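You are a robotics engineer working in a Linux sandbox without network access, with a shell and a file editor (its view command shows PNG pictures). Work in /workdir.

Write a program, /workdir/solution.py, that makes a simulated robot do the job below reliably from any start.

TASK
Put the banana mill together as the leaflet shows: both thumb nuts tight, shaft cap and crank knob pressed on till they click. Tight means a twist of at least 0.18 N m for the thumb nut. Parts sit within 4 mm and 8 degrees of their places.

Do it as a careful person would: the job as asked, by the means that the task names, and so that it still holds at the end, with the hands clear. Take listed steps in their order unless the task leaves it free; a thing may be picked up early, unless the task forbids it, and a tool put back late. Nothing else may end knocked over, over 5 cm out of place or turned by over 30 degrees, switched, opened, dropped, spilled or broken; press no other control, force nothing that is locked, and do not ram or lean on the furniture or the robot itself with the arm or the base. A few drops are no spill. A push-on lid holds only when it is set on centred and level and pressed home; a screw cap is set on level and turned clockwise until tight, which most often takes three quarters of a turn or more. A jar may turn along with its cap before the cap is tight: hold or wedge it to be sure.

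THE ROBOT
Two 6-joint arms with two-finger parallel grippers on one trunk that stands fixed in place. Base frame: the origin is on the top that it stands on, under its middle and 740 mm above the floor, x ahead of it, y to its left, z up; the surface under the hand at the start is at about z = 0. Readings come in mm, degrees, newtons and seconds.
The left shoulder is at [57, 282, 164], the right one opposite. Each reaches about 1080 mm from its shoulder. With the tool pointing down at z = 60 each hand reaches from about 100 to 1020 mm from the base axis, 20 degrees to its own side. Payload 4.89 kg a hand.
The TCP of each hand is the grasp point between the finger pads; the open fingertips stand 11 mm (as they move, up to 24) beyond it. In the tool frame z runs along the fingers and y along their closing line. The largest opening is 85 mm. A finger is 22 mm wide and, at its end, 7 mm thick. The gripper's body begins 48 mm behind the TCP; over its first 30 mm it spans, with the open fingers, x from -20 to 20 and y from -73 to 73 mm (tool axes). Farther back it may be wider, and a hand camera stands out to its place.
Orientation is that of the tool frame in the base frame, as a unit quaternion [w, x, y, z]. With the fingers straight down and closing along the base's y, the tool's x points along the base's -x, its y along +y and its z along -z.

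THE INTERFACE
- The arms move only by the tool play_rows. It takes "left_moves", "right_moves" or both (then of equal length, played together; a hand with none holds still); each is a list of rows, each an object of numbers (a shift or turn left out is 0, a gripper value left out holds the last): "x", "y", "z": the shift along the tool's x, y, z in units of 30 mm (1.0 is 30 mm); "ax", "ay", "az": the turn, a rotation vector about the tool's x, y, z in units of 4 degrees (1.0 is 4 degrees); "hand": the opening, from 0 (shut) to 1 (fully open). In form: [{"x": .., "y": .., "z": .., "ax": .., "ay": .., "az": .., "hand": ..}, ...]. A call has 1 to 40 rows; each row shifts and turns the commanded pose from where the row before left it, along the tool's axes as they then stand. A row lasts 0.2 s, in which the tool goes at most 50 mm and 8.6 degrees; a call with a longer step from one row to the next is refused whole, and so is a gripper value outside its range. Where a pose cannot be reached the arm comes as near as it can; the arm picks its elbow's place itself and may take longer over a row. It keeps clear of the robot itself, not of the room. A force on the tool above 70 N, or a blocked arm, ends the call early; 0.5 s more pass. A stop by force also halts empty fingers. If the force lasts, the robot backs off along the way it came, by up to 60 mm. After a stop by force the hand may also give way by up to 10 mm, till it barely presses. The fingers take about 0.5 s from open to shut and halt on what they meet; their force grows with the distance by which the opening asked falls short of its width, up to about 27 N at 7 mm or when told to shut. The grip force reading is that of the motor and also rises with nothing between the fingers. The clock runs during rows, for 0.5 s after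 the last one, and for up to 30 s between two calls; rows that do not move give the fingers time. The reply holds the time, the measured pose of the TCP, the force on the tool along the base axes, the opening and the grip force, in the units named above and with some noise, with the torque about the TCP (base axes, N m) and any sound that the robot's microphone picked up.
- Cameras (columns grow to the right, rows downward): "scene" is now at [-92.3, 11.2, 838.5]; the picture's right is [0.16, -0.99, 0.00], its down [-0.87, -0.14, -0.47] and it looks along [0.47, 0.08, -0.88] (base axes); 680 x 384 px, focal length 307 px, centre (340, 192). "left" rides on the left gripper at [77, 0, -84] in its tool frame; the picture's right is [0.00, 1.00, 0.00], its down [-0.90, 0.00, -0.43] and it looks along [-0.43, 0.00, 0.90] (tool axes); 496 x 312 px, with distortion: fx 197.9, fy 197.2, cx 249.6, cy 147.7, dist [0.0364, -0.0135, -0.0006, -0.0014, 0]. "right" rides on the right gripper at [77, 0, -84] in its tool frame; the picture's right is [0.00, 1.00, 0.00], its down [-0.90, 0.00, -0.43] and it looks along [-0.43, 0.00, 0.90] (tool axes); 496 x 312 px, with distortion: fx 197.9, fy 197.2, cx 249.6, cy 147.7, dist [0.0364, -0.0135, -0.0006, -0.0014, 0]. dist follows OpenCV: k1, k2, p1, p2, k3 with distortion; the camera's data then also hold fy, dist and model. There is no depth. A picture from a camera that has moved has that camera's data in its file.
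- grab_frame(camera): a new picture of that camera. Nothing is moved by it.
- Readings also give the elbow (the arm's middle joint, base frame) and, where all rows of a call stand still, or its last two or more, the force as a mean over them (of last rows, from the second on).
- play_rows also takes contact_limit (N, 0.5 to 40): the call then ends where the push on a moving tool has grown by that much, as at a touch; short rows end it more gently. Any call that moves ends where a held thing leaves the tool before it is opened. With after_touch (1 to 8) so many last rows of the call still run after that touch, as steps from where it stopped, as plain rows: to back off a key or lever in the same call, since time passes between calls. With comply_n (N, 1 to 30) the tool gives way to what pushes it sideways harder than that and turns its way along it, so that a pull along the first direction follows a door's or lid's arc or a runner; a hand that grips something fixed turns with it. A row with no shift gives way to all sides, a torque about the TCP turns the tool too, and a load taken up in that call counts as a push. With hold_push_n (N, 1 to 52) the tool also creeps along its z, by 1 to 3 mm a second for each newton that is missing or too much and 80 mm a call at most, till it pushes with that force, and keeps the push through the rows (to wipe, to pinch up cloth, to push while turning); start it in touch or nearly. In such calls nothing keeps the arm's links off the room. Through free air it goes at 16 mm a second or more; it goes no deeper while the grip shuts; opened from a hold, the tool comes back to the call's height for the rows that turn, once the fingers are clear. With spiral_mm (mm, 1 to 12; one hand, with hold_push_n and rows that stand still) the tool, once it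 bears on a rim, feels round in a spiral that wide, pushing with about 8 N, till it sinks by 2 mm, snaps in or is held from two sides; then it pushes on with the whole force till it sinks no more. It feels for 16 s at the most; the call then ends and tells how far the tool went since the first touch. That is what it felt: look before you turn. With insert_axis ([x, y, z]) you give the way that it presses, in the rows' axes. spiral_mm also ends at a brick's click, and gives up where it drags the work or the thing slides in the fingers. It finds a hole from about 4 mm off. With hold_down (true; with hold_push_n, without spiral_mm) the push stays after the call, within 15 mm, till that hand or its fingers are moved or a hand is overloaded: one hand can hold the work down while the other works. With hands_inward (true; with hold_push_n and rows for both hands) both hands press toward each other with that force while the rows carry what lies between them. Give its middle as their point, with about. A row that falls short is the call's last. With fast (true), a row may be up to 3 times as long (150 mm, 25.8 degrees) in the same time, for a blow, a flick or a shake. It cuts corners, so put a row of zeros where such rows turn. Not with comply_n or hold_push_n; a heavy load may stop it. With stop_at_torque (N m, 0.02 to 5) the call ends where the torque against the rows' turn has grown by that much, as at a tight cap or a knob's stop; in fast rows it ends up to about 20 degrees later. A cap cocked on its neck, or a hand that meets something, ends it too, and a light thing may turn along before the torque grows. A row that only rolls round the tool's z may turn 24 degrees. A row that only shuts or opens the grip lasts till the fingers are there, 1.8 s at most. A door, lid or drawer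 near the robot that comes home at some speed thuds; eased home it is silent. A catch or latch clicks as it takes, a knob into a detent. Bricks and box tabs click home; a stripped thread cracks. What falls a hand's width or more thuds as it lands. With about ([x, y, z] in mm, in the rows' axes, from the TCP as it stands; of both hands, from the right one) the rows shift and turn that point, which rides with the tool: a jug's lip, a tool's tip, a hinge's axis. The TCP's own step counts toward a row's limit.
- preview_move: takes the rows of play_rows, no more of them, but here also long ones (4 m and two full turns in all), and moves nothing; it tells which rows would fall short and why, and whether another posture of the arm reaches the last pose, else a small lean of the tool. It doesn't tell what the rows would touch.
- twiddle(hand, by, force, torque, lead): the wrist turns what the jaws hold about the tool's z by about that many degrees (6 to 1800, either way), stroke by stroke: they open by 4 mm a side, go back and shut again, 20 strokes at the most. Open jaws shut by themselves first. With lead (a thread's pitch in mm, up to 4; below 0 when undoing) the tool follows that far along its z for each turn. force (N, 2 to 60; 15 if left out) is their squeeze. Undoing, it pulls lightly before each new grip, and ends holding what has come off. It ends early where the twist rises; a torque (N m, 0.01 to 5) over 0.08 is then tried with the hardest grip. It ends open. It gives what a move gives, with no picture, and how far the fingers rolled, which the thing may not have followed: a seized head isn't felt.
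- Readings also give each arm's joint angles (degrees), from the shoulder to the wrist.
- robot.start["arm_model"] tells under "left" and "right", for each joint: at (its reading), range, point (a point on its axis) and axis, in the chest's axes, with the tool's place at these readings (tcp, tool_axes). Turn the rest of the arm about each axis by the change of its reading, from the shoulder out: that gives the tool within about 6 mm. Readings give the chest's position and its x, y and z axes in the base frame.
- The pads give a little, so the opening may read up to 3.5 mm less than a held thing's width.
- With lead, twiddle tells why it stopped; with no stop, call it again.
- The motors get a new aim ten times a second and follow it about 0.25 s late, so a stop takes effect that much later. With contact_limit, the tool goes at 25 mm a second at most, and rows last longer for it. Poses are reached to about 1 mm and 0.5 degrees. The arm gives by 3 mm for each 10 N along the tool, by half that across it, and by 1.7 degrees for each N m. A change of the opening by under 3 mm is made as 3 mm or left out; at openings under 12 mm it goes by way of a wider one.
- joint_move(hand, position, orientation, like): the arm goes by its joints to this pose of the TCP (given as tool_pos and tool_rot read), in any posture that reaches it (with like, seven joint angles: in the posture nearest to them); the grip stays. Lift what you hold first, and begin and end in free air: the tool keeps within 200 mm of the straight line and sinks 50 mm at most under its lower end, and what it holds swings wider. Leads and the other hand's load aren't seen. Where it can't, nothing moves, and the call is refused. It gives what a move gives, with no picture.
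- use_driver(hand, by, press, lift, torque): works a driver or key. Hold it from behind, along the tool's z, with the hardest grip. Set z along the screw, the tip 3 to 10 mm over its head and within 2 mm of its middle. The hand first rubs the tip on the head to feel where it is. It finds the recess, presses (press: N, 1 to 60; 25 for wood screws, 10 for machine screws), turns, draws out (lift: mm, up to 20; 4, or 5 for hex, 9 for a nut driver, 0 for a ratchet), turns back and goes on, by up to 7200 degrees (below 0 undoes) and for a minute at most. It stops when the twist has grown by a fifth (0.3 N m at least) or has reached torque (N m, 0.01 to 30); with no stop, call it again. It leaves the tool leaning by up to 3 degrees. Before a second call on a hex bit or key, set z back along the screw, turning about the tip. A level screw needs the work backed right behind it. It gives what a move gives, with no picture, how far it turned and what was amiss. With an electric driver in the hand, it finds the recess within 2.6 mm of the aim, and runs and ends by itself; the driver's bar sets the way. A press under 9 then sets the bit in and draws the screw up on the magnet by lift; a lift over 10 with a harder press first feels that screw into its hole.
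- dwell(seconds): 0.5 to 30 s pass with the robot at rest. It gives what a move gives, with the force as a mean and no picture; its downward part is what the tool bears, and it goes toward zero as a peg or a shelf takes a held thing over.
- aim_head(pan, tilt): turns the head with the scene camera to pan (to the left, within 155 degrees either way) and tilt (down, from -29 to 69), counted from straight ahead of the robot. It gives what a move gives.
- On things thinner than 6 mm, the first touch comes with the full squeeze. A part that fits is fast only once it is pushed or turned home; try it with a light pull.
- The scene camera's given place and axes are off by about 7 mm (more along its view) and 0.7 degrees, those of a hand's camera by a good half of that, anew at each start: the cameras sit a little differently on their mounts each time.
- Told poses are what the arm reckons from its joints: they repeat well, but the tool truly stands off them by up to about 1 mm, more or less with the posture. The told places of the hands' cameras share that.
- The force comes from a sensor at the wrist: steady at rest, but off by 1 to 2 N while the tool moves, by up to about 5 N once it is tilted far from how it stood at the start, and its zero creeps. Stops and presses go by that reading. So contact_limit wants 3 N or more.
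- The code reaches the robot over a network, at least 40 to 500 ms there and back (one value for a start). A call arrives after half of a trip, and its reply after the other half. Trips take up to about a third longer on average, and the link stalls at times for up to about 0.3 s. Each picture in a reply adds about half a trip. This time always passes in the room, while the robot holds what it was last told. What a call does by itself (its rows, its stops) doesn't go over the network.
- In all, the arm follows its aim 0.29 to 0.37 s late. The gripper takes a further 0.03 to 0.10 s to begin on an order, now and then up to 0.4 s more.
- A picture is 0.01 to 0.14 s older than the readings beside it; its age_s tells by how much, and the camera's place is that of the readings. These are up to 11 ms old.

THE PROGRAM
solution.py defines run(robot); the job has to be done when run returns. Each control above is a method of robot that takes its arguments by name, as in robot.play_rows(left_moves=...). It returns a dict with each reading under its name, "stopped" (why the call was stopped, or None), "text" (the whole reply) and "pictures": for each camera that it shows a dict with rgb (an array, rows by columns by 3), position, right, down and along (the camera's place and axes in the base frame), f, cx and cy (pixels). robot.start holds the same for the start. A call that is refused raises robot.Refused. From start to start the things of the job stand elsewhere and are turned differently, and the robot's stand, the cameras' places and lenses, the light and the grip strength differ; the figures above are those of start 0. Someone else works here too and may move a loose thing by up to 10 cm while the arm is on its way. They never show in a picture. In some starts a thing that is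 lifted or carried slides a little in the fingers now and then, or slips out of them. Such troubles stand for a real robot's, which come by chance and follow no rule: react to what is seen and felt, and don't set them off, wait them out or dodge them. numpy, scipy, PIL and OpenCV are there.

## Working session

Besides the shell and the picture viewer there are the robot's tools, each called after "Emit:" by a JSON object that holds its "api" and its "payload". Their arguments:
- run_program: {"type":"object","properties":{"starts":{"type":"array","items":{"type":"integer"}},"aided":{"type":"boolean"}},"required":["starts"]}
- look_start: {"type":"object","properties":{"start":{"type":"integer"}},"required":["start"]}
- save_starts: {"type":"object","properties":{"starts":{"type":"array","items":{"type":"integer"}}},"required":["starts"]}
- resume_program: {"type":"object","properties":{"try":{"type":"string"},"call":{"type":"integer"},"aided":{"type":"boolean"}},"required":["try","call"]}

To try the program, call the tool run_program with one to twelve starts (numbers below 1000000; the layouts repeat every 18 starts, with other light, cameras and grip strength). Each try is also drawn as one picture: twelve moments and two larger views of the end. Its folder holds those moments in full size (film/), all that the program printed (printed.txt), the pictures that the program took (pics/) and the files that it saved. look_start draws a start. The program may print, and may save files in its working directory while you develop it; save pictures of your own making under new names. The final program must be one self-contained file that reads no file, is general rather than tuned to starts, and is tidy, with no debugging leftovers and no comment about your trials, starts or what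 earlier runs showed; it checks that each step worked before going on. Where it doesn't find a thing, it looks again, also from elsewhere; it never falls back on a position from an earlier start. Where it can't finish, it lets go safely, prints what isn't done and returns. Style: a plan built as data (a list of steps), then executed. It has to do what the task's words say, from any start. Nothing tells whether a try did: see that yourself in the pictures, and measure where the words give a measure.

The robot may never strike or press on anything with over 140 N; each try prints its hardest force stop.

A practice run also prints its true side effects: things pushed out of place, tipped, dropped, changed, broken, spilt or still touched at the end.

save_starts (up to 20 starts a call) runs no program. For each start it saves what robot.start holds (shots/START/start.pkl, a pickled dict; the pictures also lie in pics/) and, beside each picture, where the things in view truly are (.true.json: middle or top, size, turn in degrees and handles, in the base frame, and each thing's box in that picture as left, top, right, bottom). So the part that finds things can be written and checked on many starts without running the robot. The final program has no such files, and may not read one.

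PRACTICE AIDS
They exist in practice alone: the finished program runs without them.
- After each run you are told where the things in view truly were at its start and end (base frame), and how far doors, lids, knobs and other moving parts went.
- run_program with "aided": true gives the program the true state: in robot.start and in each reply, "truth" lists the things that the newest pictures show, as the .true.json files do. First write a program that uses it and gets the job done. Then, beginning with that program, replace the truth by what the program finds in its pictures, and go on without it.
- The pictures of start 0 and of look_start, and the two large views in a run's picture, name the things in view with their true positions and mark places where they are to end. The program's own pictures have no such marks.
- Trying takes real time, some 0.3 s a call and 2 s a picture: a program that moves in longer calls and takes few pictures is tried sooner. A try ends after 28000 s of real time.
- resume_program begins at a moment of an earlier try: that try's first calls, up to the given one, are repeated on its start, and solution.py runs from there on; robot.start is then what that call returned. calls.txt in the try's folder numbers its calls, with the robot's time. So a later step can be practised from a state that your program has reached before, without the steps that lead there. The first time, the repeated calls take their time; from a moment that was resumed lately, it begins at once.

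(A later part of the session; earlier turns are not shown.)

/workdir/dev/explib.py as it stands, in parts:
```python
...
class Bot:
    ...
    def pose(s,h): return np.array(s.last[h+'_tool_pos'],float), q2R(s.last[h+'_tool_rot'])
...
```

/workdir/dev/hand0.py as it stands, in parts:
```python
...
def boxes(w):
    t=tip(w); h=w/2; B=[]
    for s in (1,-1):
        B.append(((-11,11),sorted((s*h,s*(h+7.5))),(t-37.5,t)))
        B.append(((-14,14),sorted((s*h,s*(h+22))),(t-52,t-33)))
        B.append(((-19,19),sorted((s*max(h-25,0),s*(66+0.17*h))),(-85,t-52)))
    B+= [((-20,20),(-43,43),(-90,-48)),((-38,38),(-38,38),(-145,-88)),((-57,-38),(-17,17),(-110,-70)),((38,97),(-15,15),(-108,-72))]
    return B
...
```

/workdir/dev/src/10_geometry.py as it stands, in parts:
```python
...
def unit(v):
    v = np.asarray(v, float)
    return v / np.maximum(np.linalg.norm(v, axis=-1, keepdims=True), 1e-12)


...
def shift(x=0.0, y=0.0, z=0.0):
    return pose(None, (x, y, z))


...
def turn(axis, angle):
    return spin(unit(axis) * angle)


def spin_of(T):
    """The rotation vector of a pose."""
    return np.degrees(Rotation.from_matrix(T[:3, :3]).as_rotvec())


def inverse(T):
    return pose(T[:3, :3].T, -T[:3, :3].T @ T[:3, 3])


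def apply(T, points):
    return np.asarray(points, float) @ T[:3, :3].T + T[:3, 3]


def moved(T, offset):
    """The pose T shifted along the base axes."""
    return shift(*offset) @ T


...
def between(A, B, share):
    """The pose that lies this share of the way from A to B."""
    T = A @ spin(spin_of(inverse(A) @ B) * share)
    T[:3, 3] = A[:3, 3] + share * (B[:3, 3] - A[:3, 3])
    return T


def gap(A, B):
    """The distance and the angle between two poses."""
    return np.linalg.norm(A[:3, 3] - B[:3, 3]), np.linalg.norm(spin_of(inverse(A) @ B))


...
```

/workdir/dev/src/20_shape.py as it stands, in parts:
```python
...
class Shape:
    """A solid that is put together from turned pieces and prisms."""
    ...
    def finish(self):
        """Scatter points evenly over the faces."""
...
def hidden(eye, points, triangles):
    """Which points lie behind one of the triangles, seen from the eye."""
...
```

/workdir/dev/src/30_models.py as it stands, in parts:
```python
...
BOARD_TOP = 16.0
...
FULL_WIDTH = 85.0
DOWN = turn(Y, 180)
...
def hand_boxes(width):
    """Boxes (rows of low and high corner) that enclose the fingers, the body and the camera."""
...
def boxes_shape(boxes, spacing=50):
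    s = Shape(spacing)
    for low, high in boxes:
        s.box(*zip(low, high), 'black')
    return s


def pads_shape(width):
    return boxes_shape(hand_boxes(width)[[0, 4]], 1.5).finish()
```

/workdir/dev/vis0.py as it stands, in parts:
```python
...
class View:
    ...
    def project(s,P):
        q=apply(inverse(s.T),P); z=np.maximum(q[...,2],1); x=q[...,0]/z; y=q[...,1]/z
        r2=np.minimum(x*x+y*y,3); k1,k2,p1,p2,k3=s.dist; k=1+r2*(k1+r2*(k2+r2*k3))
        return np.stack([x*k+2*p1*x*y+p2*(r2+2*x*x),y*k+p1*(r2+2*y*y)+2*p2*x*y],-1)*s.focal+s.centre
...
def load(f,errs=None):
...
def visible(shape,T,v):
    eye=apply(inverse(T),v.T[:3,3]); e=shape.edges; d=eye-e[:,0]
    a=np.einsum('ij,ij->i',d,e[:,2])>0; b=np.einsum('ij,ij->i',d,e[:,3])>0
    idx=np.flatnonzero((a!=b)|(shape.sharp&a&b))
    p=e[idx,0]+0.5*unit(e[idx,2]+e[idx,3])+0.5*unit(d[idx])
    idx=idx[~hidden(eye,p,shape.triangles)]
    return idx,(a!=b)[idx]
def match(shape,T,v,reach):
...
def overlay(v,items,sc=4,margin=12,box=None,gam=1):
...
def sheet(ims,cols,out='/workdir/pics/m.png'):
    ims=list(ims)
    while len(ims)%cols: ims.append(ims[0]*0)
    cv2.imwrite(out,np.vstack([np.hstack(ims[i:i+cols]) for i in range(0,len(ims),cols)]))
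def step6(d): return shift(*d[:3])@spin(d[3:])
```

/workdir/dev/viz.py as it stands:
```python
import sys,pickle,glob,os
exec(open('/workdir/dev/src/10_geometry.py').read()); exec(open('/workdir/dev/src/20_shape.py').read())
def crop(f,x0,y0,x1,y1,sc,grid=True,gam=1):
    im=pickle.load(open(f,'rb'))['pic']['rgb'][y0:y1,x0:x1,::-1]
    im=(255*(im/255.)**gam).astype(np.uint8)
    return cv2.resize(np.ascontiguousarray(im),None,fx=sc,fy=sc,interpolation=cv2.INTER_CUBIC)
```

View /workdir/pics/m.png

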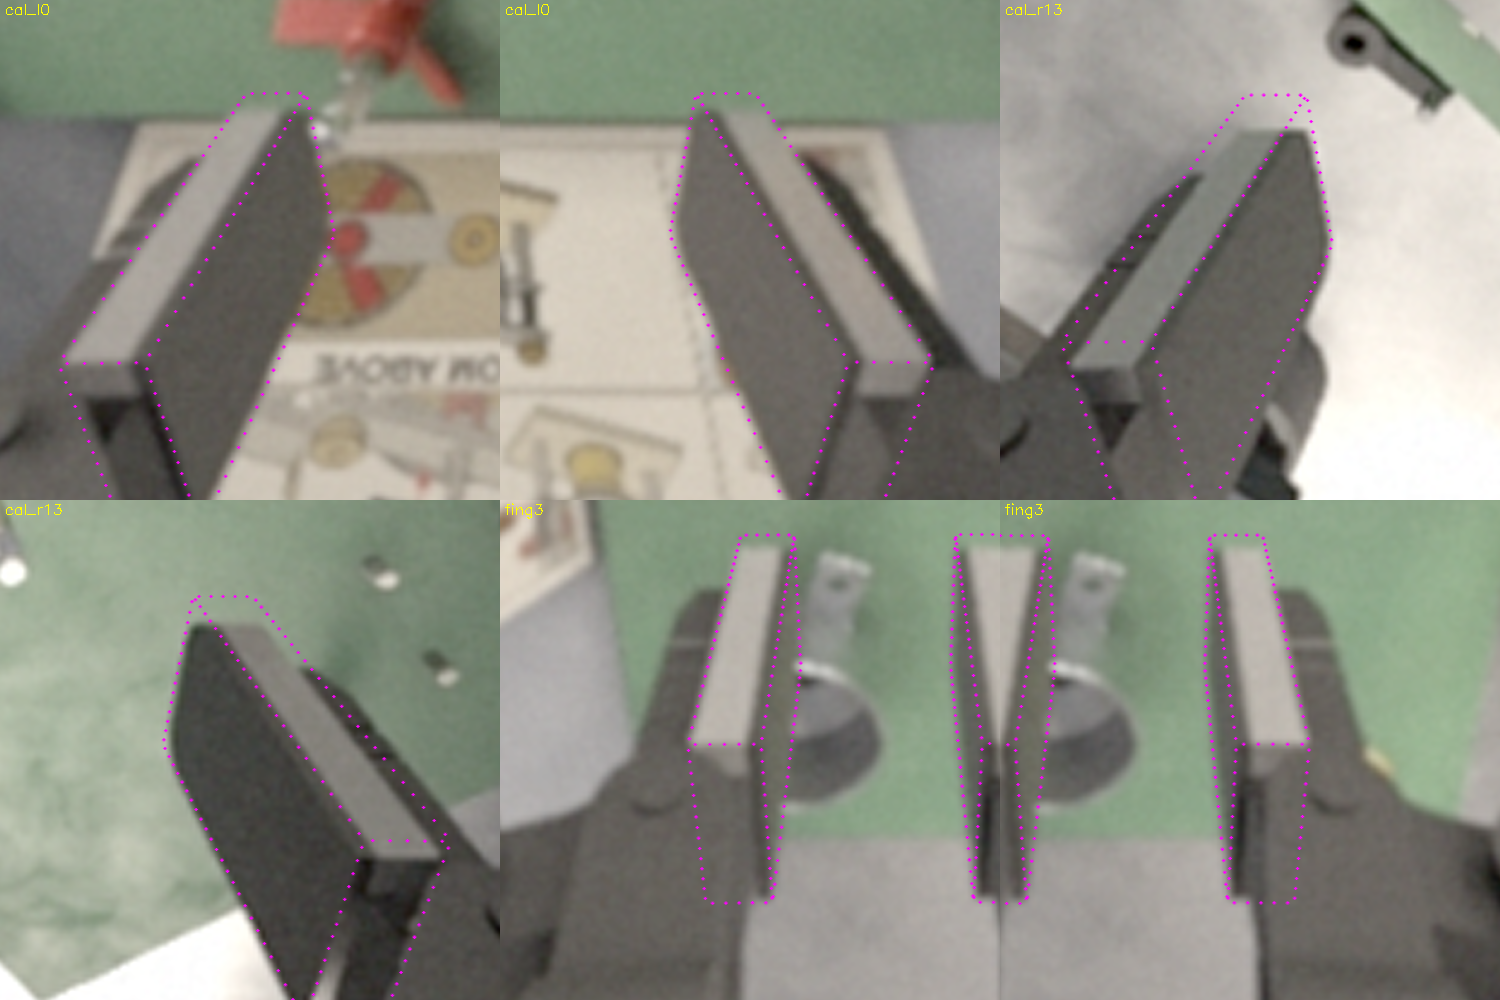

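```bash
cd /workdir/dev/src && cat > 60_arm.py <<'EOF'


# ---------------------------------------------------------------------------
# An arm's kinematics and the room that it takes.
# ---------------------------------------------------------------------------

def bead_chain(a, b, radius):
    """Spheres (x, y, z, radius) that fill a rod from a to b."""
    share = np.linspace(0, 1, 2 + int(np.linalg.norm(b - a) / radius))[:, None]
    return np.column_stack([a + share * (b - a), np.full(len(share), radius)])


def bead_gap(first, second):
    distance = np.linalg.norm(first[:, None, :3] - second[None, :, :3], axis=2)
    return (distance - first[:, None, 3] - second[None, :, 3]).min()


def box_gap(points, boxes):
    """The least distance from the points to the boxes; below 0 where a point is inside one."""
    if not len(points):
        return np.inf
    out = np.maximum(boxes[:, 0] - points[:, None], points[:, None] - boxes[:, 1])
    return (np.linalg.norm(np.maximum(out, 0), axis=2) + np.minimum(out.max(2), 0)).min()


def box_corners(boxes):
    return boxes[:, list(itertools.product((0, 1), repeat=3)), (0, 1, 2)].reshape(-1, 3)


HAND_BEADS = np.array([(0, 0, -130, 42), (0, 0, -85, 44), (80, 0, -98, 28), (0, 48, -65, 32), (0, -48, -65, 32),
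                       (0, 30, -10, 28), (0, -30, -10, 28)], float)
HEAD_POLE = np.concatenate([bead_chain(np.array([0, 0, 0.0]), np.array([0, 0, 760.0]), 35),
                            [(0, 0, 0, 65), (-50, 0, 830, 90)]])


class Arm:
    """A six-joint arm with its elbow up and its wrist ahead of its forearm."""

    def __init__(self, name, start):
        model = start['arm_model'][name]
        points = np.array(model['point']) + start['chest position']
        pitch, roll = unit(model['axis'][1]), unit(model['axis'][5])
        self.side = 1 if name == 'left' else -1
        self.foot = points[0]
        self.upper, self.fore = (np.linalg.norm(np.cross(points[j] - points[i], pitch)) for i, j in ((1, 3), (3, 4)))
        self.offset = abs((points[5] - points[0]) @ pitch)
        self.wrist = abs((points[6] - points[5]) @ roll)
        self.tool = np.linalg.norm(np.cross(np.array(model['tcp']) + start['chest position'] - points[5], roll))
        self.limits = np.delete(np.array(model['range']), 2, 0) + (4, -4)
        self.limits[4, 0] = 22
        self.limits[4, 1] = 158

    def _plane(self, pan):
        c, s = np.cos(pan), np.sin(pan)
        return np.array([c, -self.side * s, 0]), np.array([-s, -self.side * c, 0])

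    def _chain(self, joints):
        pan, lift, elbow, pitch, yaw, roll = np.radians(joints)
        out, inward = self._plane(pan)
        bend = self.foot + self.upper * (np.cos(lift) * Z + np.sin(lift) * out)
        end = bend + self.fore * (np.cos(lift + elbow) * Z + np.sin(lift + elbow) * out)
        lean = lift + elbow - pitch
        link = np.cos(lean) * out - np.sin(lean) * Z
        z = -np.sin(yaw) * (np.cos(lean) * Z + np.sin(lean) * out) + np.cos(yaw) * inward
        x = -np.cos(roll) * link + self.side * np.sin(roll) * np.cross(z, link)
        centre = end + self.offset * inward + self.wrist * link
        return pose(np.column_stack([x, np.cross(z, x), z]), centre + self.tool * z), inward, bend, end, centre, link

    def forward(self, joints):
        return self._chain(joints)[0]

    def solve(self, T):
        """The joint angles for a tool pose, or None."""
        z = T[:3, 2]
        centre = T[:3, 3] - self.tool * z - self.foot
        reach = np.hypot(*centre[:2])
        if reach < self.offset + 40:
            return None
        pan = np.arctan2(-self.side * centre[1], centre[0]) - np.arcsin(self.offset / reach)
        out, inward = self._plane(pan)
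        lean = np.arctan2(-z @ out, -z[2])
        link = np.cos(lean) * out - np.sin(lean) * Z
        end = centre - self.wrist * link
        span = np.hypot(end @ out, end[2])
        cosine = (span ** 2 - self.upper ** 2 - self.fore ** 2) / (2 * self.upper * self.fore)
        if abs(cosine) > 0.97:
            return None
        elbow = np.arccos(cosine)
        lift = np.arctan2(end @ out, end[2]) - np.arctan2(self.fore * np.sin(elbow), self.upper + self.fore * cosine)
        roll = np.arctan2(self.side * T[:3, 0] @ np.cross(z, link), -T[:3, 0] @ link)
        joints = np.degrees([pan, lift, elbow, lift + elbow - lean, np.arccos(z @ inward), roll])
        return joints if ((joints > self.limits[:, 0]) & (joints < self.limits[:, 1])).all() else None

    def beads(self, joints):
        """Spheres round the shoulder and upper arm, the forearm, the wrist and the hand."""
        T, inward, bend, end, centre, link = self._chain(joints)
        shoulder = [bead_chain(self.foot * (1, 1, 0), self.foot + 15 * Z, 68),
                    bead_chain(self.foot + 60 * inward, self.foot + 155 * inward, 66),
                    bead_chain(self.foot + 138 * inward, bend + 138 * inward, 52)]
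        fore = [bead_chain(bend + 155 * inward, bend, 64), bead_chain(bend + 7 * inward, end + 7 * inward, 42)]
        wrist = [bead_chain(end - 15 * inward, end + self.offset * inward, 45),
                 bead_chain(centre - (self.wrist + 20) * link, centre, 45),
                 bead_chain(centre - 20 * T[:3, 2], centre + 80 * T[:3, 2], 43)]
        hand = np.column_stack([apply(T, HAND_BEADS[:, :3]), HAND_BEADS[:, 3]])
        return np.concatenate(shoulder), np.concatenate(fore), np.concatenate(wrist), hand

    def self_gap(self, joints, others):
        """How clear the arm stays of itself and of the given spheres."""
        shoulder, fore, wrist, hand = self.beads(joints)
        return min(bead_gap(np.concatenate([wrist, hand]), shoulder), bead_gap(hand, fore),
                   bead_gap(np.concatenate([shoulder[3:], fore, wrist, hand]), others))
EOF
cd .. && cat > t_arm.py <<'EOF'
exec(open('/workdir/dev/vis0.py').read()); exec(open('/workdir/dev/src/30_models.py').read()); exec(open('/workdir/dev/src/60_arm.py').read())
import time
for s in (0,1,7):
    st=pickle.load(open(f'/workdir/shots/{s}/start.pkl','rb'))
    for h in ('left','right'):
        a=Arm(h,st); T=pose(Rotation.from_quat(np.roll(st[h+'_tool_rot'],-1)).as_matrix(),st[h+'_tool_pos'])
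        q=a.solve(T); print(a.upper,a.fore,a.offset,a.wrist,a.tool,q,st[h+'_joint angles'],gap(a.forward(q),T))
st=pickle.load(open(f'/workdir/shots/0/start.pkl','rb'))
L,R=Arm('left',st),Arm('right',st)
print(L.solve(shift(427.5,172.5,233)@turn(Z,45)@turn(Y,20)@DOWN),'[6.9, -4.1, 109.8, 93.3, 74.2, 50.4]')
print(R.solve(shift(346.7,169,229.9)@turn(Z,-60)@turn(Y,-25)@DOWN),'[60.2, 31.2, 67.0, 85.1, 111.6, 122.9]')
q=R.solve(shift(384.5,-236.6,96.2)@turn(Z,45)@turn(Y,-40)@DOWN); print(q)
print('blocked', R.self_gap(np.array([-9.0, -17.7, 159.2, 164.2, 66.1, -39.6]),HEAD_POLE))
print('ok', L.self_gap(np.array([-25.7, -28.7, 157.0, 160.6, 75.7, -21.8]),HEAD_POLE))
ql=np.array([-11.2, -23.7, 115.3, 91.5, 89.7, -11.2])
print('blocked', R.self_gap(np.array([65.3, 16.0, 91.5, 119.8, 84.5, -24.2]),np.concatenate(L.beads(ql))))
t=time.time()
for i in range(200): R.self_gap(R.solve(T),HEAD_POLE)
print((time.time()-t)/200)
EOF
python3 t_arm.py
```

```text
425.08240041011766 392.0533821711542 133.98696400196488 100.00804719480472 242.01000099969227 [  1.06  -8.15 103.75  95.6   90.     1.06] [1.1, -8.1, 0.0, 103.7, 95.6, 90.0, 1.1] (np.float64(5.684341886080802e-14), np.float64(3.5083546492674384e-15))
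425.07268762819103 392.0750645522005 134.03041758772963 99.99372157132568 241.98008937512162 [19.56 11.3  88.49 99.79 90.   19.56] [19.6, 11.3, 0.0, 88.5, 99.8, 90.0, 19.5] (np.float64(1.1718571004216928e-13), np.float64(3.508354649267438e-15))
425.01172256721304 391.91412324418434 134.01450949082337 100.06931153494483 242.05007870143476 [18.76 19.67 75.61 95.28 90.   18.76] [18.7, 19.7, 0.0, 75.5, 95.2, 90.0, 18.7] (np.float64(1.8906312527136138e-13), np.float64(1.3197098228531463e-14))
424.9882144893571 392.0508218953767 133.98397839194814 100.04704332151098 242.08003806160878 [-18.97   6.53  89.16  95.69  90.   -19.08] [-19.0, 6.6, 0.0, 89.1, 95.6, 90.0, -19.1] (np.float64(1.2710574864626038e-13), np.float64(3.5087977163956055e-15))
425.00283050160976 391.96522624132984 134.0007242960943 99.95444461955798 242.02035976121462 [15.14  5.86 81.83 87.58 89.97 15.14] [15.2, 5.8, 0.0, 81.9, 87.6, 90.0, 15.2] (np.float64(5.684341886080802e-14), np.float64(9.844131836248611e-15))
424.98054792463114 391.97186106773773 134.0189741928371 99.98184813044787 242.11999509252203 [ -7.69  -8.05 109.68 101.62  90.    -7.69] [-7.7, -8.1, 0.0, 109.7, 101.6, 90.0, -7.7] (np.float64(5.684341886080802e-14), np.float64(1.3197098228531465e-14))
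[  7.19  -3.87 109.56  93.11  74.32  50.45] [6.9, -4.1, 109.8, 93.3, 74.2, 50.4]
[ 60.06  31.09  67.14  85.08 111.46 122.56] [60.2, 31.2, 67.0, 85.1, 111.6, 122.9]
None
blocked 22.754307782430303
ok 37.20977935767223
blocked 22.074314362175286
0.00033439159393310546
```

```bash
cd /workdir/dev/src && cat > 70_motion.py <<'EOF'


# ---------------------------------------------------------------------------
# Moving the hands.
# ---------------------------------------------------------------------------

class Trouble(Exception):
    """A step did not go as it should."""


class Hand:
    """One hand: its arm, its camera and what it holds."""

    ROW_SHIFT, ROW_TURN = 42.0, 8.0
    TRAVEL_GAP, SELF_GAP = 18.0, 36.0

    def __init__(self, cell, name):
        self.cell, self.name = cell, name
        self.arm = Arm(name, cell.robot.start)
        self.aim = self.pose
        self.lens = Lens(inverse(self.pose) @ told_pose(cell.robot.start['pictures'][name]))
        self.load, self.grip = None, None    # the held thing and its pose in the tool frame

    def reading(self, key):
        return self.cell.readings[f'{self.name}_{key}']

    @property
    def pose(self):
        return pose(Rotation.from_quat(np.roll(self.reading('tool_rot'), -1)).as_matrix(), self.reading('tool_pos'))

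    @property
    def width(self):
        return float(np.clip(self.reading('width'), 0, FULL_WIDTH))

    @property
    def joints(self):
        return np.delete(np.array(self.reading('joint angles'), float), 2)

    @property
    def other(self):
        return self.cell.hands['right' if self.name == 'left' else 'left']

    def look(self):
        picture = self.cell.robot.grab_frame(camera=self.name)['pictures'][self.name]
        return View(picture, self.lens, self.width, np.concatenate(self.other.arm.beads(self.other.joints)))

    # Playing rows.

    def rows(self, poses):
        rows, last = [], self.aim
        for T in poses:
            step = inverse(last) @ T
            rows.append(dict(zip(('x', 'y', 'z', 'ax', 'ay', 'az'), map(float, [*step[:3, 3] / 30, *spin_of(step) / 4]))))
            last = T
        return rows

    def play(self, poses, width=None, **options):
        """Go through the poses, one a row. Returns why the robot stopped, or None."""
        for first in range(0, len(poses), 40):
            rows = self.rows(poses[first:first + 40])
            if width is not None:
                rows[0]['hand'] = float(np.clip(width / FULL_WIDTH, 0, 1))
            reply = self.cell.call('play_rows', **{f'{self.name}_moves': rows}, **options)
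            self.aim = poses[first + len(rows) - 1]
            if reply['stopped'] or 'hold_push_n' in options:
                self.aim = self.pose
            if reply['stopped']:
                return reply['stopped']
        return None

    def straight(self, goal, step=ROW_SHIFT, start=None):
        start = self.aim if start is None else start
        distance, angle = gap(start, goal)
        count = int(max(1, np.ceil(distance / step), np.ceil(angle / self.ROW_TURN)))
        return [between(start, goal, (i + 1) / count) for i in range(count)]

    def line(self, goal, step=ROW_SHIFT, width=None, **options):
        return self.play(self.straight(goal, step) + [goal], width, **options)

    def settle(self, goal, within=0.5):
        """Nudge the tool till it reads the goal pose."""
        for _ in range(4):
            distance, angle = gap(self.pose, goal)
            if distance < within and angle < 0.35:
                return
            self.aim = self.pose
            self.line(goal)

    def set_width(self, width):
        self.play([self.aim] * 3, width)

    # Finding a free way.

    def boxes(self, width=None):
        """The hand's boxes, and one round what it holds."""
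        boxes = hand_boxes(self.width if width is None else width)
        if self.load is None:
            return boxes
        corners = apply(self.grip, self.load.shape.corners)
        return np.concatenate([boxes, [(corners.min(0), corners.max(0))]])

    def obstacles(self):
        return np.concatenate([HEAD_POLE, *self.other.arm.beads(self.other.joints)])

    def arm_is_clear(self, joints, room, others):
        return (joints is not None and self.arm.self_gap(joints, others) > self.SELF_GAP
                and room.bead_gap(np.concatenate(self.arm.beads(joints)[1:3])) > 12)

    def _sweep(self, start, end):
        """Poses for the rows of a move by the joints."""
        fine = [self.arm.forward(start + share * (end - start)) for share in np.linspace(0, 1, 9)]
        steps = np.array([gap(a, b) for a, b in zip(fine, fine[1:])]) / (self.ROW_SHIFT, self.ROW_TURN)
        count = int(np.ceil(8 * steps.max() + 1e-6))
        return [self.arm.forward(start + (i + 1) / count * (end - start)) for i in range(count)]

    def _routes(self, start, goal):
        """Ways from start to goal: the direct one first, then ever higher ones."""
        yield [start, goal]
        for height, back in itertools.product((230, 300, 380, 460), (0, 50, 120)):
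            ends = [T @ shift(z=-back) for T in (start, goal)]
            tops = [moved(T, Z * max(0, height - T[2, 3])) for T in ends]
            yield [start, ends[0], *tops, ends[1], goal]

    def route(self, goal, room, width=None):
        """The poses of a free way to the goal, or None."""
        others, boxes = self.obstacles(), self.boxes(None if width is None else max(width, self.width))
        needed = min(self.TRAVEL_GAP, *(room.box_gap(T, boxes) - 1 for T in (self.aim, goal)))
        for corners in self._routes(self.aim, goal):
            middle = len(corners) // 2 - 1
            joints = [self.arm.solve(T) for T in corners[middle:middle + 2]]
            if joints[0] is None or joints[1] is None:
                continue
            poses = []
            for i, (a, b) in enumerate(zip(corners, corners[1:])):
                if i == middle:
                    poses += self._sweep(*joints)
                elif gap(a, b)[0] > 0.5:
                    poses += self.straight(b, start=a)
            halves = [between(a, b, 0.5) for a, b in zip([self.aim] + poses, poses)]
            if (all(room.box_gap(T, boxes) > needed for T in poses + halves)
                    and all(self.arm_is_clear(self.arm.solve(T), room, others) for T in poses)):
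                return poses
        return None

    def travel(self, goal, width=None):
        poses = self.route(goal, self.cell.world.room(self.load), width)
        if poses is None:
            raise Trouble(f'the {self.name} hand has no free way')
        stopped = self.play(poses + [goal], width)
        distance, angle = gap(self.pose, goal)
        if stopped or distance > 6 or angle > 3:
            self.aim = self.pose
            raise Trouble(f'the {self.name} hand did not arrive ({stopped or "out of reach"})')
EOF
cat > 50_world.py <<'EOF'


# ---------------------------------------------------------------------------
# What is known of the table.
# ---------------------------------------------------------------------------

@dataclass(eq=False)
class Thing:
    name: str
    kind: str
    shape: Shape
    pose: np.ndarray = None
    fitted: bool = False

    @property
    def middle(self):
        return apply(self.pose, self.shape.middle)


class Room:
    """The obstacles on the table, as points, and the table and the board under them."""

    def __init__(self, points, floor):
        self.points, self.floor = points, floor
        self.tree = cKDTree(points)

    def box_gap(self, T, boxes):
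        """How clear boxes in the frame T stay of everything."""
        corners = apply(T, box_corners(boxes))
        near = ((self.points > corners.min(0) - 25) & (self.points < corners.max(0) + 25)).all(1)
        return min(25, (corners[:, 2] - self.floor(corners)).min(), box_gap(apply(inverse(T), self.points[near]), boxes))

    def bead_gap(self, beads):
        distance = self.tree.query(beads[:, :3], distance_upper_bound=100)[0]
        return (np.minimum(distance, beads[:, 2] - BOARD_TOP) - beads[:, 3]).min()
EOF
cd .. && cat > aided.py <<'EOF'
import pickle
def told_pose(picture):
    u, _, vt = np.linalg.svd(np.column_stack([picture['right'], picture['down'], picture['along']]))
    return pose(u @ vt, picture['position'])
class Lens:
    def __init__(s,m): s.told=m
class View:
    def __init__(s,*a): s.a=a
KIND={'yellow catch cup':'cup','mill hopper':'hopper','sieve plate':'sieve','masher paddle':'paddle','spacer sleeve':'sleeve','bridge bar':'bridge','mill crank':'crank','thumb nut':'nut','shaft cap':'cap','crank knob':'knob','mill base':'base'}
SH={k:globals()[k+'_shape']() for k in KIND.values()}
class World:
    def __init__(s,truth):
        s.things={}
        for t in truth:
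            if t['name'] in KIND:
                k=KIND[t['name']]; sh=SH[k]; R=turn(Z,t['yaw'])
                if k=='knob': R=turn(Z,t['yaw']+90)@turn(Y,t['tilt'])
                mid=sh.middle.copy()
                if k=='base': mid[2]=77
                if k=='paddle': mid=np.array([6.5,0,37])
                T=shift(*t['centre'])@R@shift(*-mid)
                n=k+('2' if k in s.things else ''); s.things[n]=Thing(n,k,sh,T)
            if t['name']=='mill leaflet': s.board=shift(t['centre'][0]-272,t['centre'][1],0)@turn(Z,-90)
        u,v=np.meshgrid(np.arange(-215,216,8.),np.arange(0,1.001,1/40))
        s.fixed=apply(s.board,np.column_stack([u.ravel(),175+193*v.ravel(),265*v.ravel()]))
    def floor(s,p):
        q=apply(inverse(s.board),p); return BOARD_TOP*((abs(q[:,0])<402)&(abs(q[:,1])<167))
    def room(s,*without):
        return Room(np.concatenate([s.fixed]+[apply(t.pose,t.shape.cloud) for t in s.things.values() if t not in without]),s.floor)
class Cell:
    def __init__(s,robot):
        s.robot=robot; s.readings=dict(robot.start); s.world=World(robot.start.get('truth') or pickle.load(open('/workdir/dev/truth0.pkl','rb')))
        s.hands={n:Hand(s,n) for n in ('left','right')}; s.n=0
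    def call(s,name,**kw):
        r=getattr(s.robot,name)(**kw); s.readings.update(r); s.n+=1
        if r['stopped']: print('  stopped:',r['stopped'])
        return r
    def snap(s,h,name):
        r=s.robot.grab_frame(camera=h.name); s.readings['truth']=r.get('truth')
        pickle.dump(dict(pic=r['pictures'][h.name],cam=h.name,state={k:v for k,v in s.readings.items() if k!='pictures'}),open(name+'.pkl','wb'))
CAM=shift(77,0,-84)
def view_pose(tgt,yaw,tilt,dist,row=-12,col=0):
    R=turn(Z,yaw)@turn(Y,-tilt)@DOWN
    a=np.radians(25.5+row); d=R[:3,:3]@unit([-np.sin(a),np.tan(np.radians(col)),np.cos(a)])
    return shift(*(np.array(tgt,float)-d*dist))@R@inverse(CAM)
def try_view(c,h,name,*a,**k):
    T=view_pose(*a,**k); room=c.world.room(h.load)
    if room.box_gap(T,h.boxes())<8 or not h.arm_is_clear(h.arm.solve(T),room,h.obstacles()) or h.route(T,room) is None:
        print('skip',name); return False
    h.travel(T); c.snap(h,name); return True
def park(h):
    h.travel(shift(400,h.arm.side*470,380)@DOWN)
EOF
cat > e4.py <<'EOF'
def run(robot):
    c=Cell(robot); L,R=c.hands['left'],c.hands['right']; th=c.world.things
    park(R); b=th['base'].pose[:3,3]+[0,0,15]
    for h in (L,R):
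        k=0
        for yaw,tilt,dist,row,col in ((0,0,300,-12,0),(0,0,400,-10,25),(0,0,400,-10,-25),(0,35,260,-15,0),(0,-25,300,0,0),(40,10,170,-10,0),(80,0,290,-20,0),(80,30,250,-10,10),(110,0,400,0,-20),(-40,10,170,-10,0),(-80,0,290,-20,0),(-80,30,250,-10,-10),(-110,0,400,10,0),(0,15,150,-12,0)):
            if k==6: h.set_width(45)
            if k==10: h.set_width(20)
            try_view(c,h,'cal_%s%02d'%(h.name[0],k),b,yaw,tilt,dist,row,col); k+=1
        h.set_width(85)
        for n in (('hopper','sieve','bridge') if h is L else ('nut','sleeve2','paddle','cap','knob','crank')):
            k=0
            for yaw,tilt,dist in ((0,0,0),(0,45,0),(70,20,0),(-70,20,0),(70,50,0),(-70,50,0),(120,40,0)):
                if k<4:
                    for d in (120,140,165):
                        if try_view(c,h,'%s_%d'%(n,k),th[n].middle,yaw,tilt,d+(30 if n in('hopper','bridge') else 0),-14): k+=1; break
        park(h)
EOF
python3 -c "
import json,pickle
pickle.dump(json.load(open('/workdir/shots/0/pics/000_scene.true.json'))['things'],open('/workdir/dev/truth0.pkl','wb'))"
cat > mk.sh <<'EOF'
cd /workdir/dev; cat src/10_geometry.py src/20_shape.py src/30_models.py src/50_world.py src/60_arm.py src/70_motion.py aided.py "$@" > ../solution.py
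EOF
sh mk.sh e4.py
```

```text
(no output)
```

Emit:
{"api": "run_program", "payload": {"starts": [0], "aided": true}}

```text
start 0: the program ran to its end; ended at 251 s after 119 calls; force stops 0; side effects: none; picture: runs/006_start0/film.png
truly, at the start (base frame, mm): yellow catch cup middle [175.0, 304.0, 20.0], turned 131.0 degrees; mill hopper middle [443.0, 382.0, 48.0], turned -109.0 degrees; sieve plate middle [292.0, 480.0, 28.0], turned 73.0 degrees; masher paddle middle [492.0, 14.0, 53.0], turned -93.0 degrees; spacer sleeve middle [522.0, -147.0, 38.0], turned 131.0 degrees; spacer sleeve middle [410.0, -200.0, 38.0], turned -175.0 degrees; bridge bar middle [260.0, 120.0, 30.0], turned -90.0 degrees; mill crank middle [195.0, 77.0, 12.0], turned -84.0 degrees; thumb nut middle [386.0, -259.0, 24.0], turned -164.0 degrees; thumb nut middle [363.0, -212.0, 24.0], turned -112.0 degrees; shaft cap middle [497.0, 80.0, 24.0], turned -16.0 degrees; crank knob middle [315.0, -10.0, 27.0], turned 113.0 degrees; mill leaflet middle [647.0, 120.0, 133.0], turned -90.0 degrees; mill base middle [375.0, 120.0, 93.0], turned -90.0 degrees; green prep board middle [375.0, 120.0, 15.0], turned -90.0 degrees
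truly, at the end (base frame, mm): mill hopper middle [443.0, 382.0, 48.0], turned -109.0 degrees; sieve plate middle [292.0, 480.0, 28.0], turned 73.0 degrees; masher paddle middle [492.0, 14.0, 53.0], turned -93.0 degrees; spacer sleeve middle [522.0, -147.0, 38.0], turned 131.0 degrees; spacer sleeve middle [410.0, -200.0, 38.0], turned -175.0 degrees; bridge bar middle [260.0, 120.0, 30.0], turned -90.0 degrees; mill crank middle [195.0, 77.0, 12.0], turned -84.0 degrees; thumb nut middle [386.0, -259.0, 24.0], turned -164.0 degrees; thumb nut middle [363.0, -212.0, 24.0], turned -112.0 degrees; shaft cap middle [497.0, 80.0, 24.0], turned -16.0 degrees; crank knob middle [315.0, -10.0, 27.0], turned 113.0 degrees
skip cal_l07
skip cal_l11
skip cal_l13
skip hopper_1
skip hopper_1
skip hopper_1
skip sieve_1
skip sieve_1
skip sieve_1
skip sieve_1
skip sieve_1
skip sieve_2
skip sieve_2
skip sieve_2
skip sieve_2
skip sieve_2
skip sieve_2
skip sieve_2
skip sieve_2
skip sieve_2
skip cal_r02
skip cal_r03
skip cal_r07
skip cal_r11
skip cal_r13
skip nut_1
skip nut_1
skip nut_1
skip cap_1
skip cap_1
skip cap_1
skip knob_0
skip knob_0
skip knob_0
skip crank_0
skip crank_1
skip crank_1
skip crank_1
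```

```bash
cd /workdir/dev && cat > calib2.py <<'EOF'
exec(open('/workdir/dev/vis0.py').read()); exec(open('/workdir/dev/src/30_models.py').read())
from scipy.optimize import least_squares
V=[load(f) for f in sorted(glob.glob('/workdir/runs/006_start0/cal*.pkl'))]
for v in V:
    M=inverse(v.tools[v.cam])@v.told; print(v.name,M[:3,3],spin_of(M),v.state[v.cam+'_width'])
s=Shape(2.5).box((-90,90),(-50,50),(3,15),'cream').finish(); T0=shift(375,120,16)@turn(Z,-90)
x=np.zeros(12+8+2); E=pickle.load(open('err1.pkl','rb'))
for i,h in enumerate(('left','right')): x[6*i:6*i+3]=E[h][:3,3]; x[6*i+3:6*i+6]=spin_of(E[h])
F0=V[0].focal.copy()
def setp(x):
    for v in V:
        i=0 if v.cam=='left' else 1; v.err=step6(x[6*i:6*i+6])
def TT(x,v):
    i=0 if v.cam=='left' else 1; return moved(T0,x[12+4*i:15+4*i])@turn(Z,x[15+4*i])
def pts(x,i): return s.edges[i,0]*[1+x[20]/90,1+x[20]/50,1]
for reach in (4,3,2,2,1.5):
    setp(x); Ms=[]
    for v in V:
        idx,P,uv,n,off,c=match(s,TT(x,v),v,reach); vi,vo=visible(s,TT(x,v),v); o=np.isin(idx,vi[vo])&(s.edges[idx,0,2]>14)
        o&=~hidden(v.T[:3,3],P,apply(v.tools[v.cam],boxes_shape(hand_boxes(v.state[v.cam+'_width'])[:9]).triangles))
        Ms.append((idx[o],(uv+n*off[:,None])[o],n[o]))
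    def res(x):
        setp(x); return np.concatenate([np.einsum('ij,ij->i',v.project(apply(TT(x,v),pts(x,i)))-t,n) for v,(i,t,n) in zip(V,Ms)])
    r=least_squares(res,x,loss='cauchy',f_scale=0.4); x=r.x
    print(reach,x[:6],x[6:12],x[12:],np.median(abs(r.fun)))
setp(x)
for v,(i,t,n) in zip(V,Ms):
    r=np.einsum('ij,ij->i',v.project(apply(TT(x,v),pts(x,i)))-t,n); w=abs(r)<1
    print(v.name,len(r),np.median(abs(r)).round(2),np.linalg.lstsq(n[w],r[w],rcond=None)[0])
pickle.dump({'left':step6(x[:6]),'right':step6(x[6:12])},open('err2.pkl','wb'))
ims=[]
for n in ('cal_l00','cal_l08','cal_l10','cal_r00','cal_r08','cal_r10'):
    v=[u for u in V if u.name==n][0]; w=v.state[v.cam+'_width']; T=v.tools[v.cam]
    c=v.project(apply(T,[0,-(w/2+3)*(w>30),0]))
    ims.append(overlay(v,[(pads_shape(w),T)],560,box=(*c,56),gam=0.6))
sheet(ims,3)
EOF
python3 calib2.py
```

```text
cal_l00 [ 76.5   0.2 -85.1] [-19.93 -19.98  88.4 ] 85.2
cal_l01 [ 76.7   0.  -85.3] [-19.91 -19.92  88.4 ] 85.2
cal_l02 [ 76.6   -0.37 -85.4 ] [-19.97 -19.9   88.44] 85.2
cal_l03 [ 76.06   0.1  -85.05] [-19.82 -19.95  88.29] 85.2
cal_l04 [ 77.    -0.1  -85.25] [-19.99 -19.92  88.45] 85.2
cal_l05 [ 76.67   0.06 -85.1 ] [-19.87 -19.89  88.45] 85.2
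cal_l06 [ 76.56  -0.39 -85.3 ] [-20.06 -19.88  88.4 ] 45.2
cal_l08 [ 76.39  -0.31 -85.73] [-19.89 -19.9   88.35] 45.2
cal_l09 [ 76.55   0.31 -85.05] [-19.84 -20.09  88.36] 45.2
cal_l10 [ 76.74   0.31 -85.2 ] [-19.98 -20.05  88.44] 20.4
cal_l12 [ 77.43   0.41 -85.21] [-20.02 -20.13  88.36] 20.4
cal_r00 [ 76.3   0.6 -84.2] [-19.92 -19.98  88.37] 85.2
cal_r01 [ 76.3    0.77 -84.1 ] [-19.87 -20.03  88.34] 85.2
cal_r04 [ 76.28   0.81 -84.5 ] [-19.83 -19.96  88.44] 85.2
cal_r05 [ 76.13  -0.11 -83.85] [-20.01 -19.94  88.31] 85.2
cal_r06 [ 76.35  -0.7  -84.03] [-20.07 -19.86  88.42] 45.2
cal_r08 [ 76.4   -0.88 -84.26] [-20.12 -19.84  88.43] 45.2
cal_r09 [ 76.83   1.14 -84.12] [-19.82 -20.    88.35] 45.2
cal_r10 [ 76.99   0.98 -84.32] [-19.91 -20.08  88.44] 20.0
cal_r12 [ 77.68   0.43 -83.82] [-19.99 -20.08  88.37] 20.0
4 [ 0.6  -1.77  1.23 -0.23 -0.    0.14] [-1.7   3.29  2.73 -0.19  0.04  0.53] [-0.4  -0.52  0.76  0.01  0.08  0.26 -1.33 -0.06 -0.11  0.  ] 0.12441418122403503
3 [ 0.6  -1.78  1.22 -0.23 -0.    0.13] [-1.84  3.34  2.76 -0.18  0.06  0.55] [-0.4  -0.55  0.74 -0.    0.05  0.25 -1.34 -0.08 -0.11  0.  ] 0.12097567984916338
2 [ 0.6  -1.77  1.22 -0.22 -0.    0.13] [-1.83  3.35  2.77 -0.18  0.05  0.55] [-0.41 -0.55  0.74 -0.    0.05  0.24 -1.34 -0.08 -0.11  0.  ] 0.12071803614542163
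2 [ 0.61 -1.78  1.23 -0.23 -0.    0.13] [-1.83  3.35  2.77 -0.18  0.06  0.55] [-0.41 -0.55  0.74 -0.    0.05  0.25 -1.34 -0.08 -0.11  0.  ] 0.12033135795192133
1.5 [ 0.61 -1.77  1.23 -0.22 -0.    0.13] [-1.83  3.34  2.76 -0.18  0.05  0.55] [-0.4  -0.55  0.75 -0.    0.05  0.24 -1.34 -0.08 -0.11  0.  ] 0.12050586776231383
cal_l00 149 0.09 [ 0.06 -0.05]
cal_l01 106 0.16 [-0.2  0.1]
cal_l02 108 0.11 [0.09 0.09]
cal_l03 139 0.09 [-0.05  0.02]
cal_l04 222 0.16 [ 0.14 -0.  ]
cal_l05 127 0.16 [-0.02 -0.01]
cal_l06 176 0.12 [ 0.02 -0.02]
cal_l08 103 0.1 [-0.06  0.07]
cal_l09 118 0.14 [-0.12  0.06]
cal_l10 178 0.12 [ 0.02 -0.17]
cal_l12 58 0.14 [-0.2  -0.38]
cal_r00 152 0.1 [0.05 0.04]
cal_r01 108 0.09 [-0.1   0.09]
cal_r04 221 0.11 [0.03 0.01]
cal_r05 122 0.14 [ 0.06 -0.09]
cal_r06 173 0.12 [-0.01  0.18]
cal_r08 105 0.09 [ 0.03 -0.09]
cal_r09 118 0.12 [-0.24  0.18]
cal_r10 173 0.11 [-0.03 -0.06]
cal_r12 40 0.21 [ 0.16 -0.22]
```

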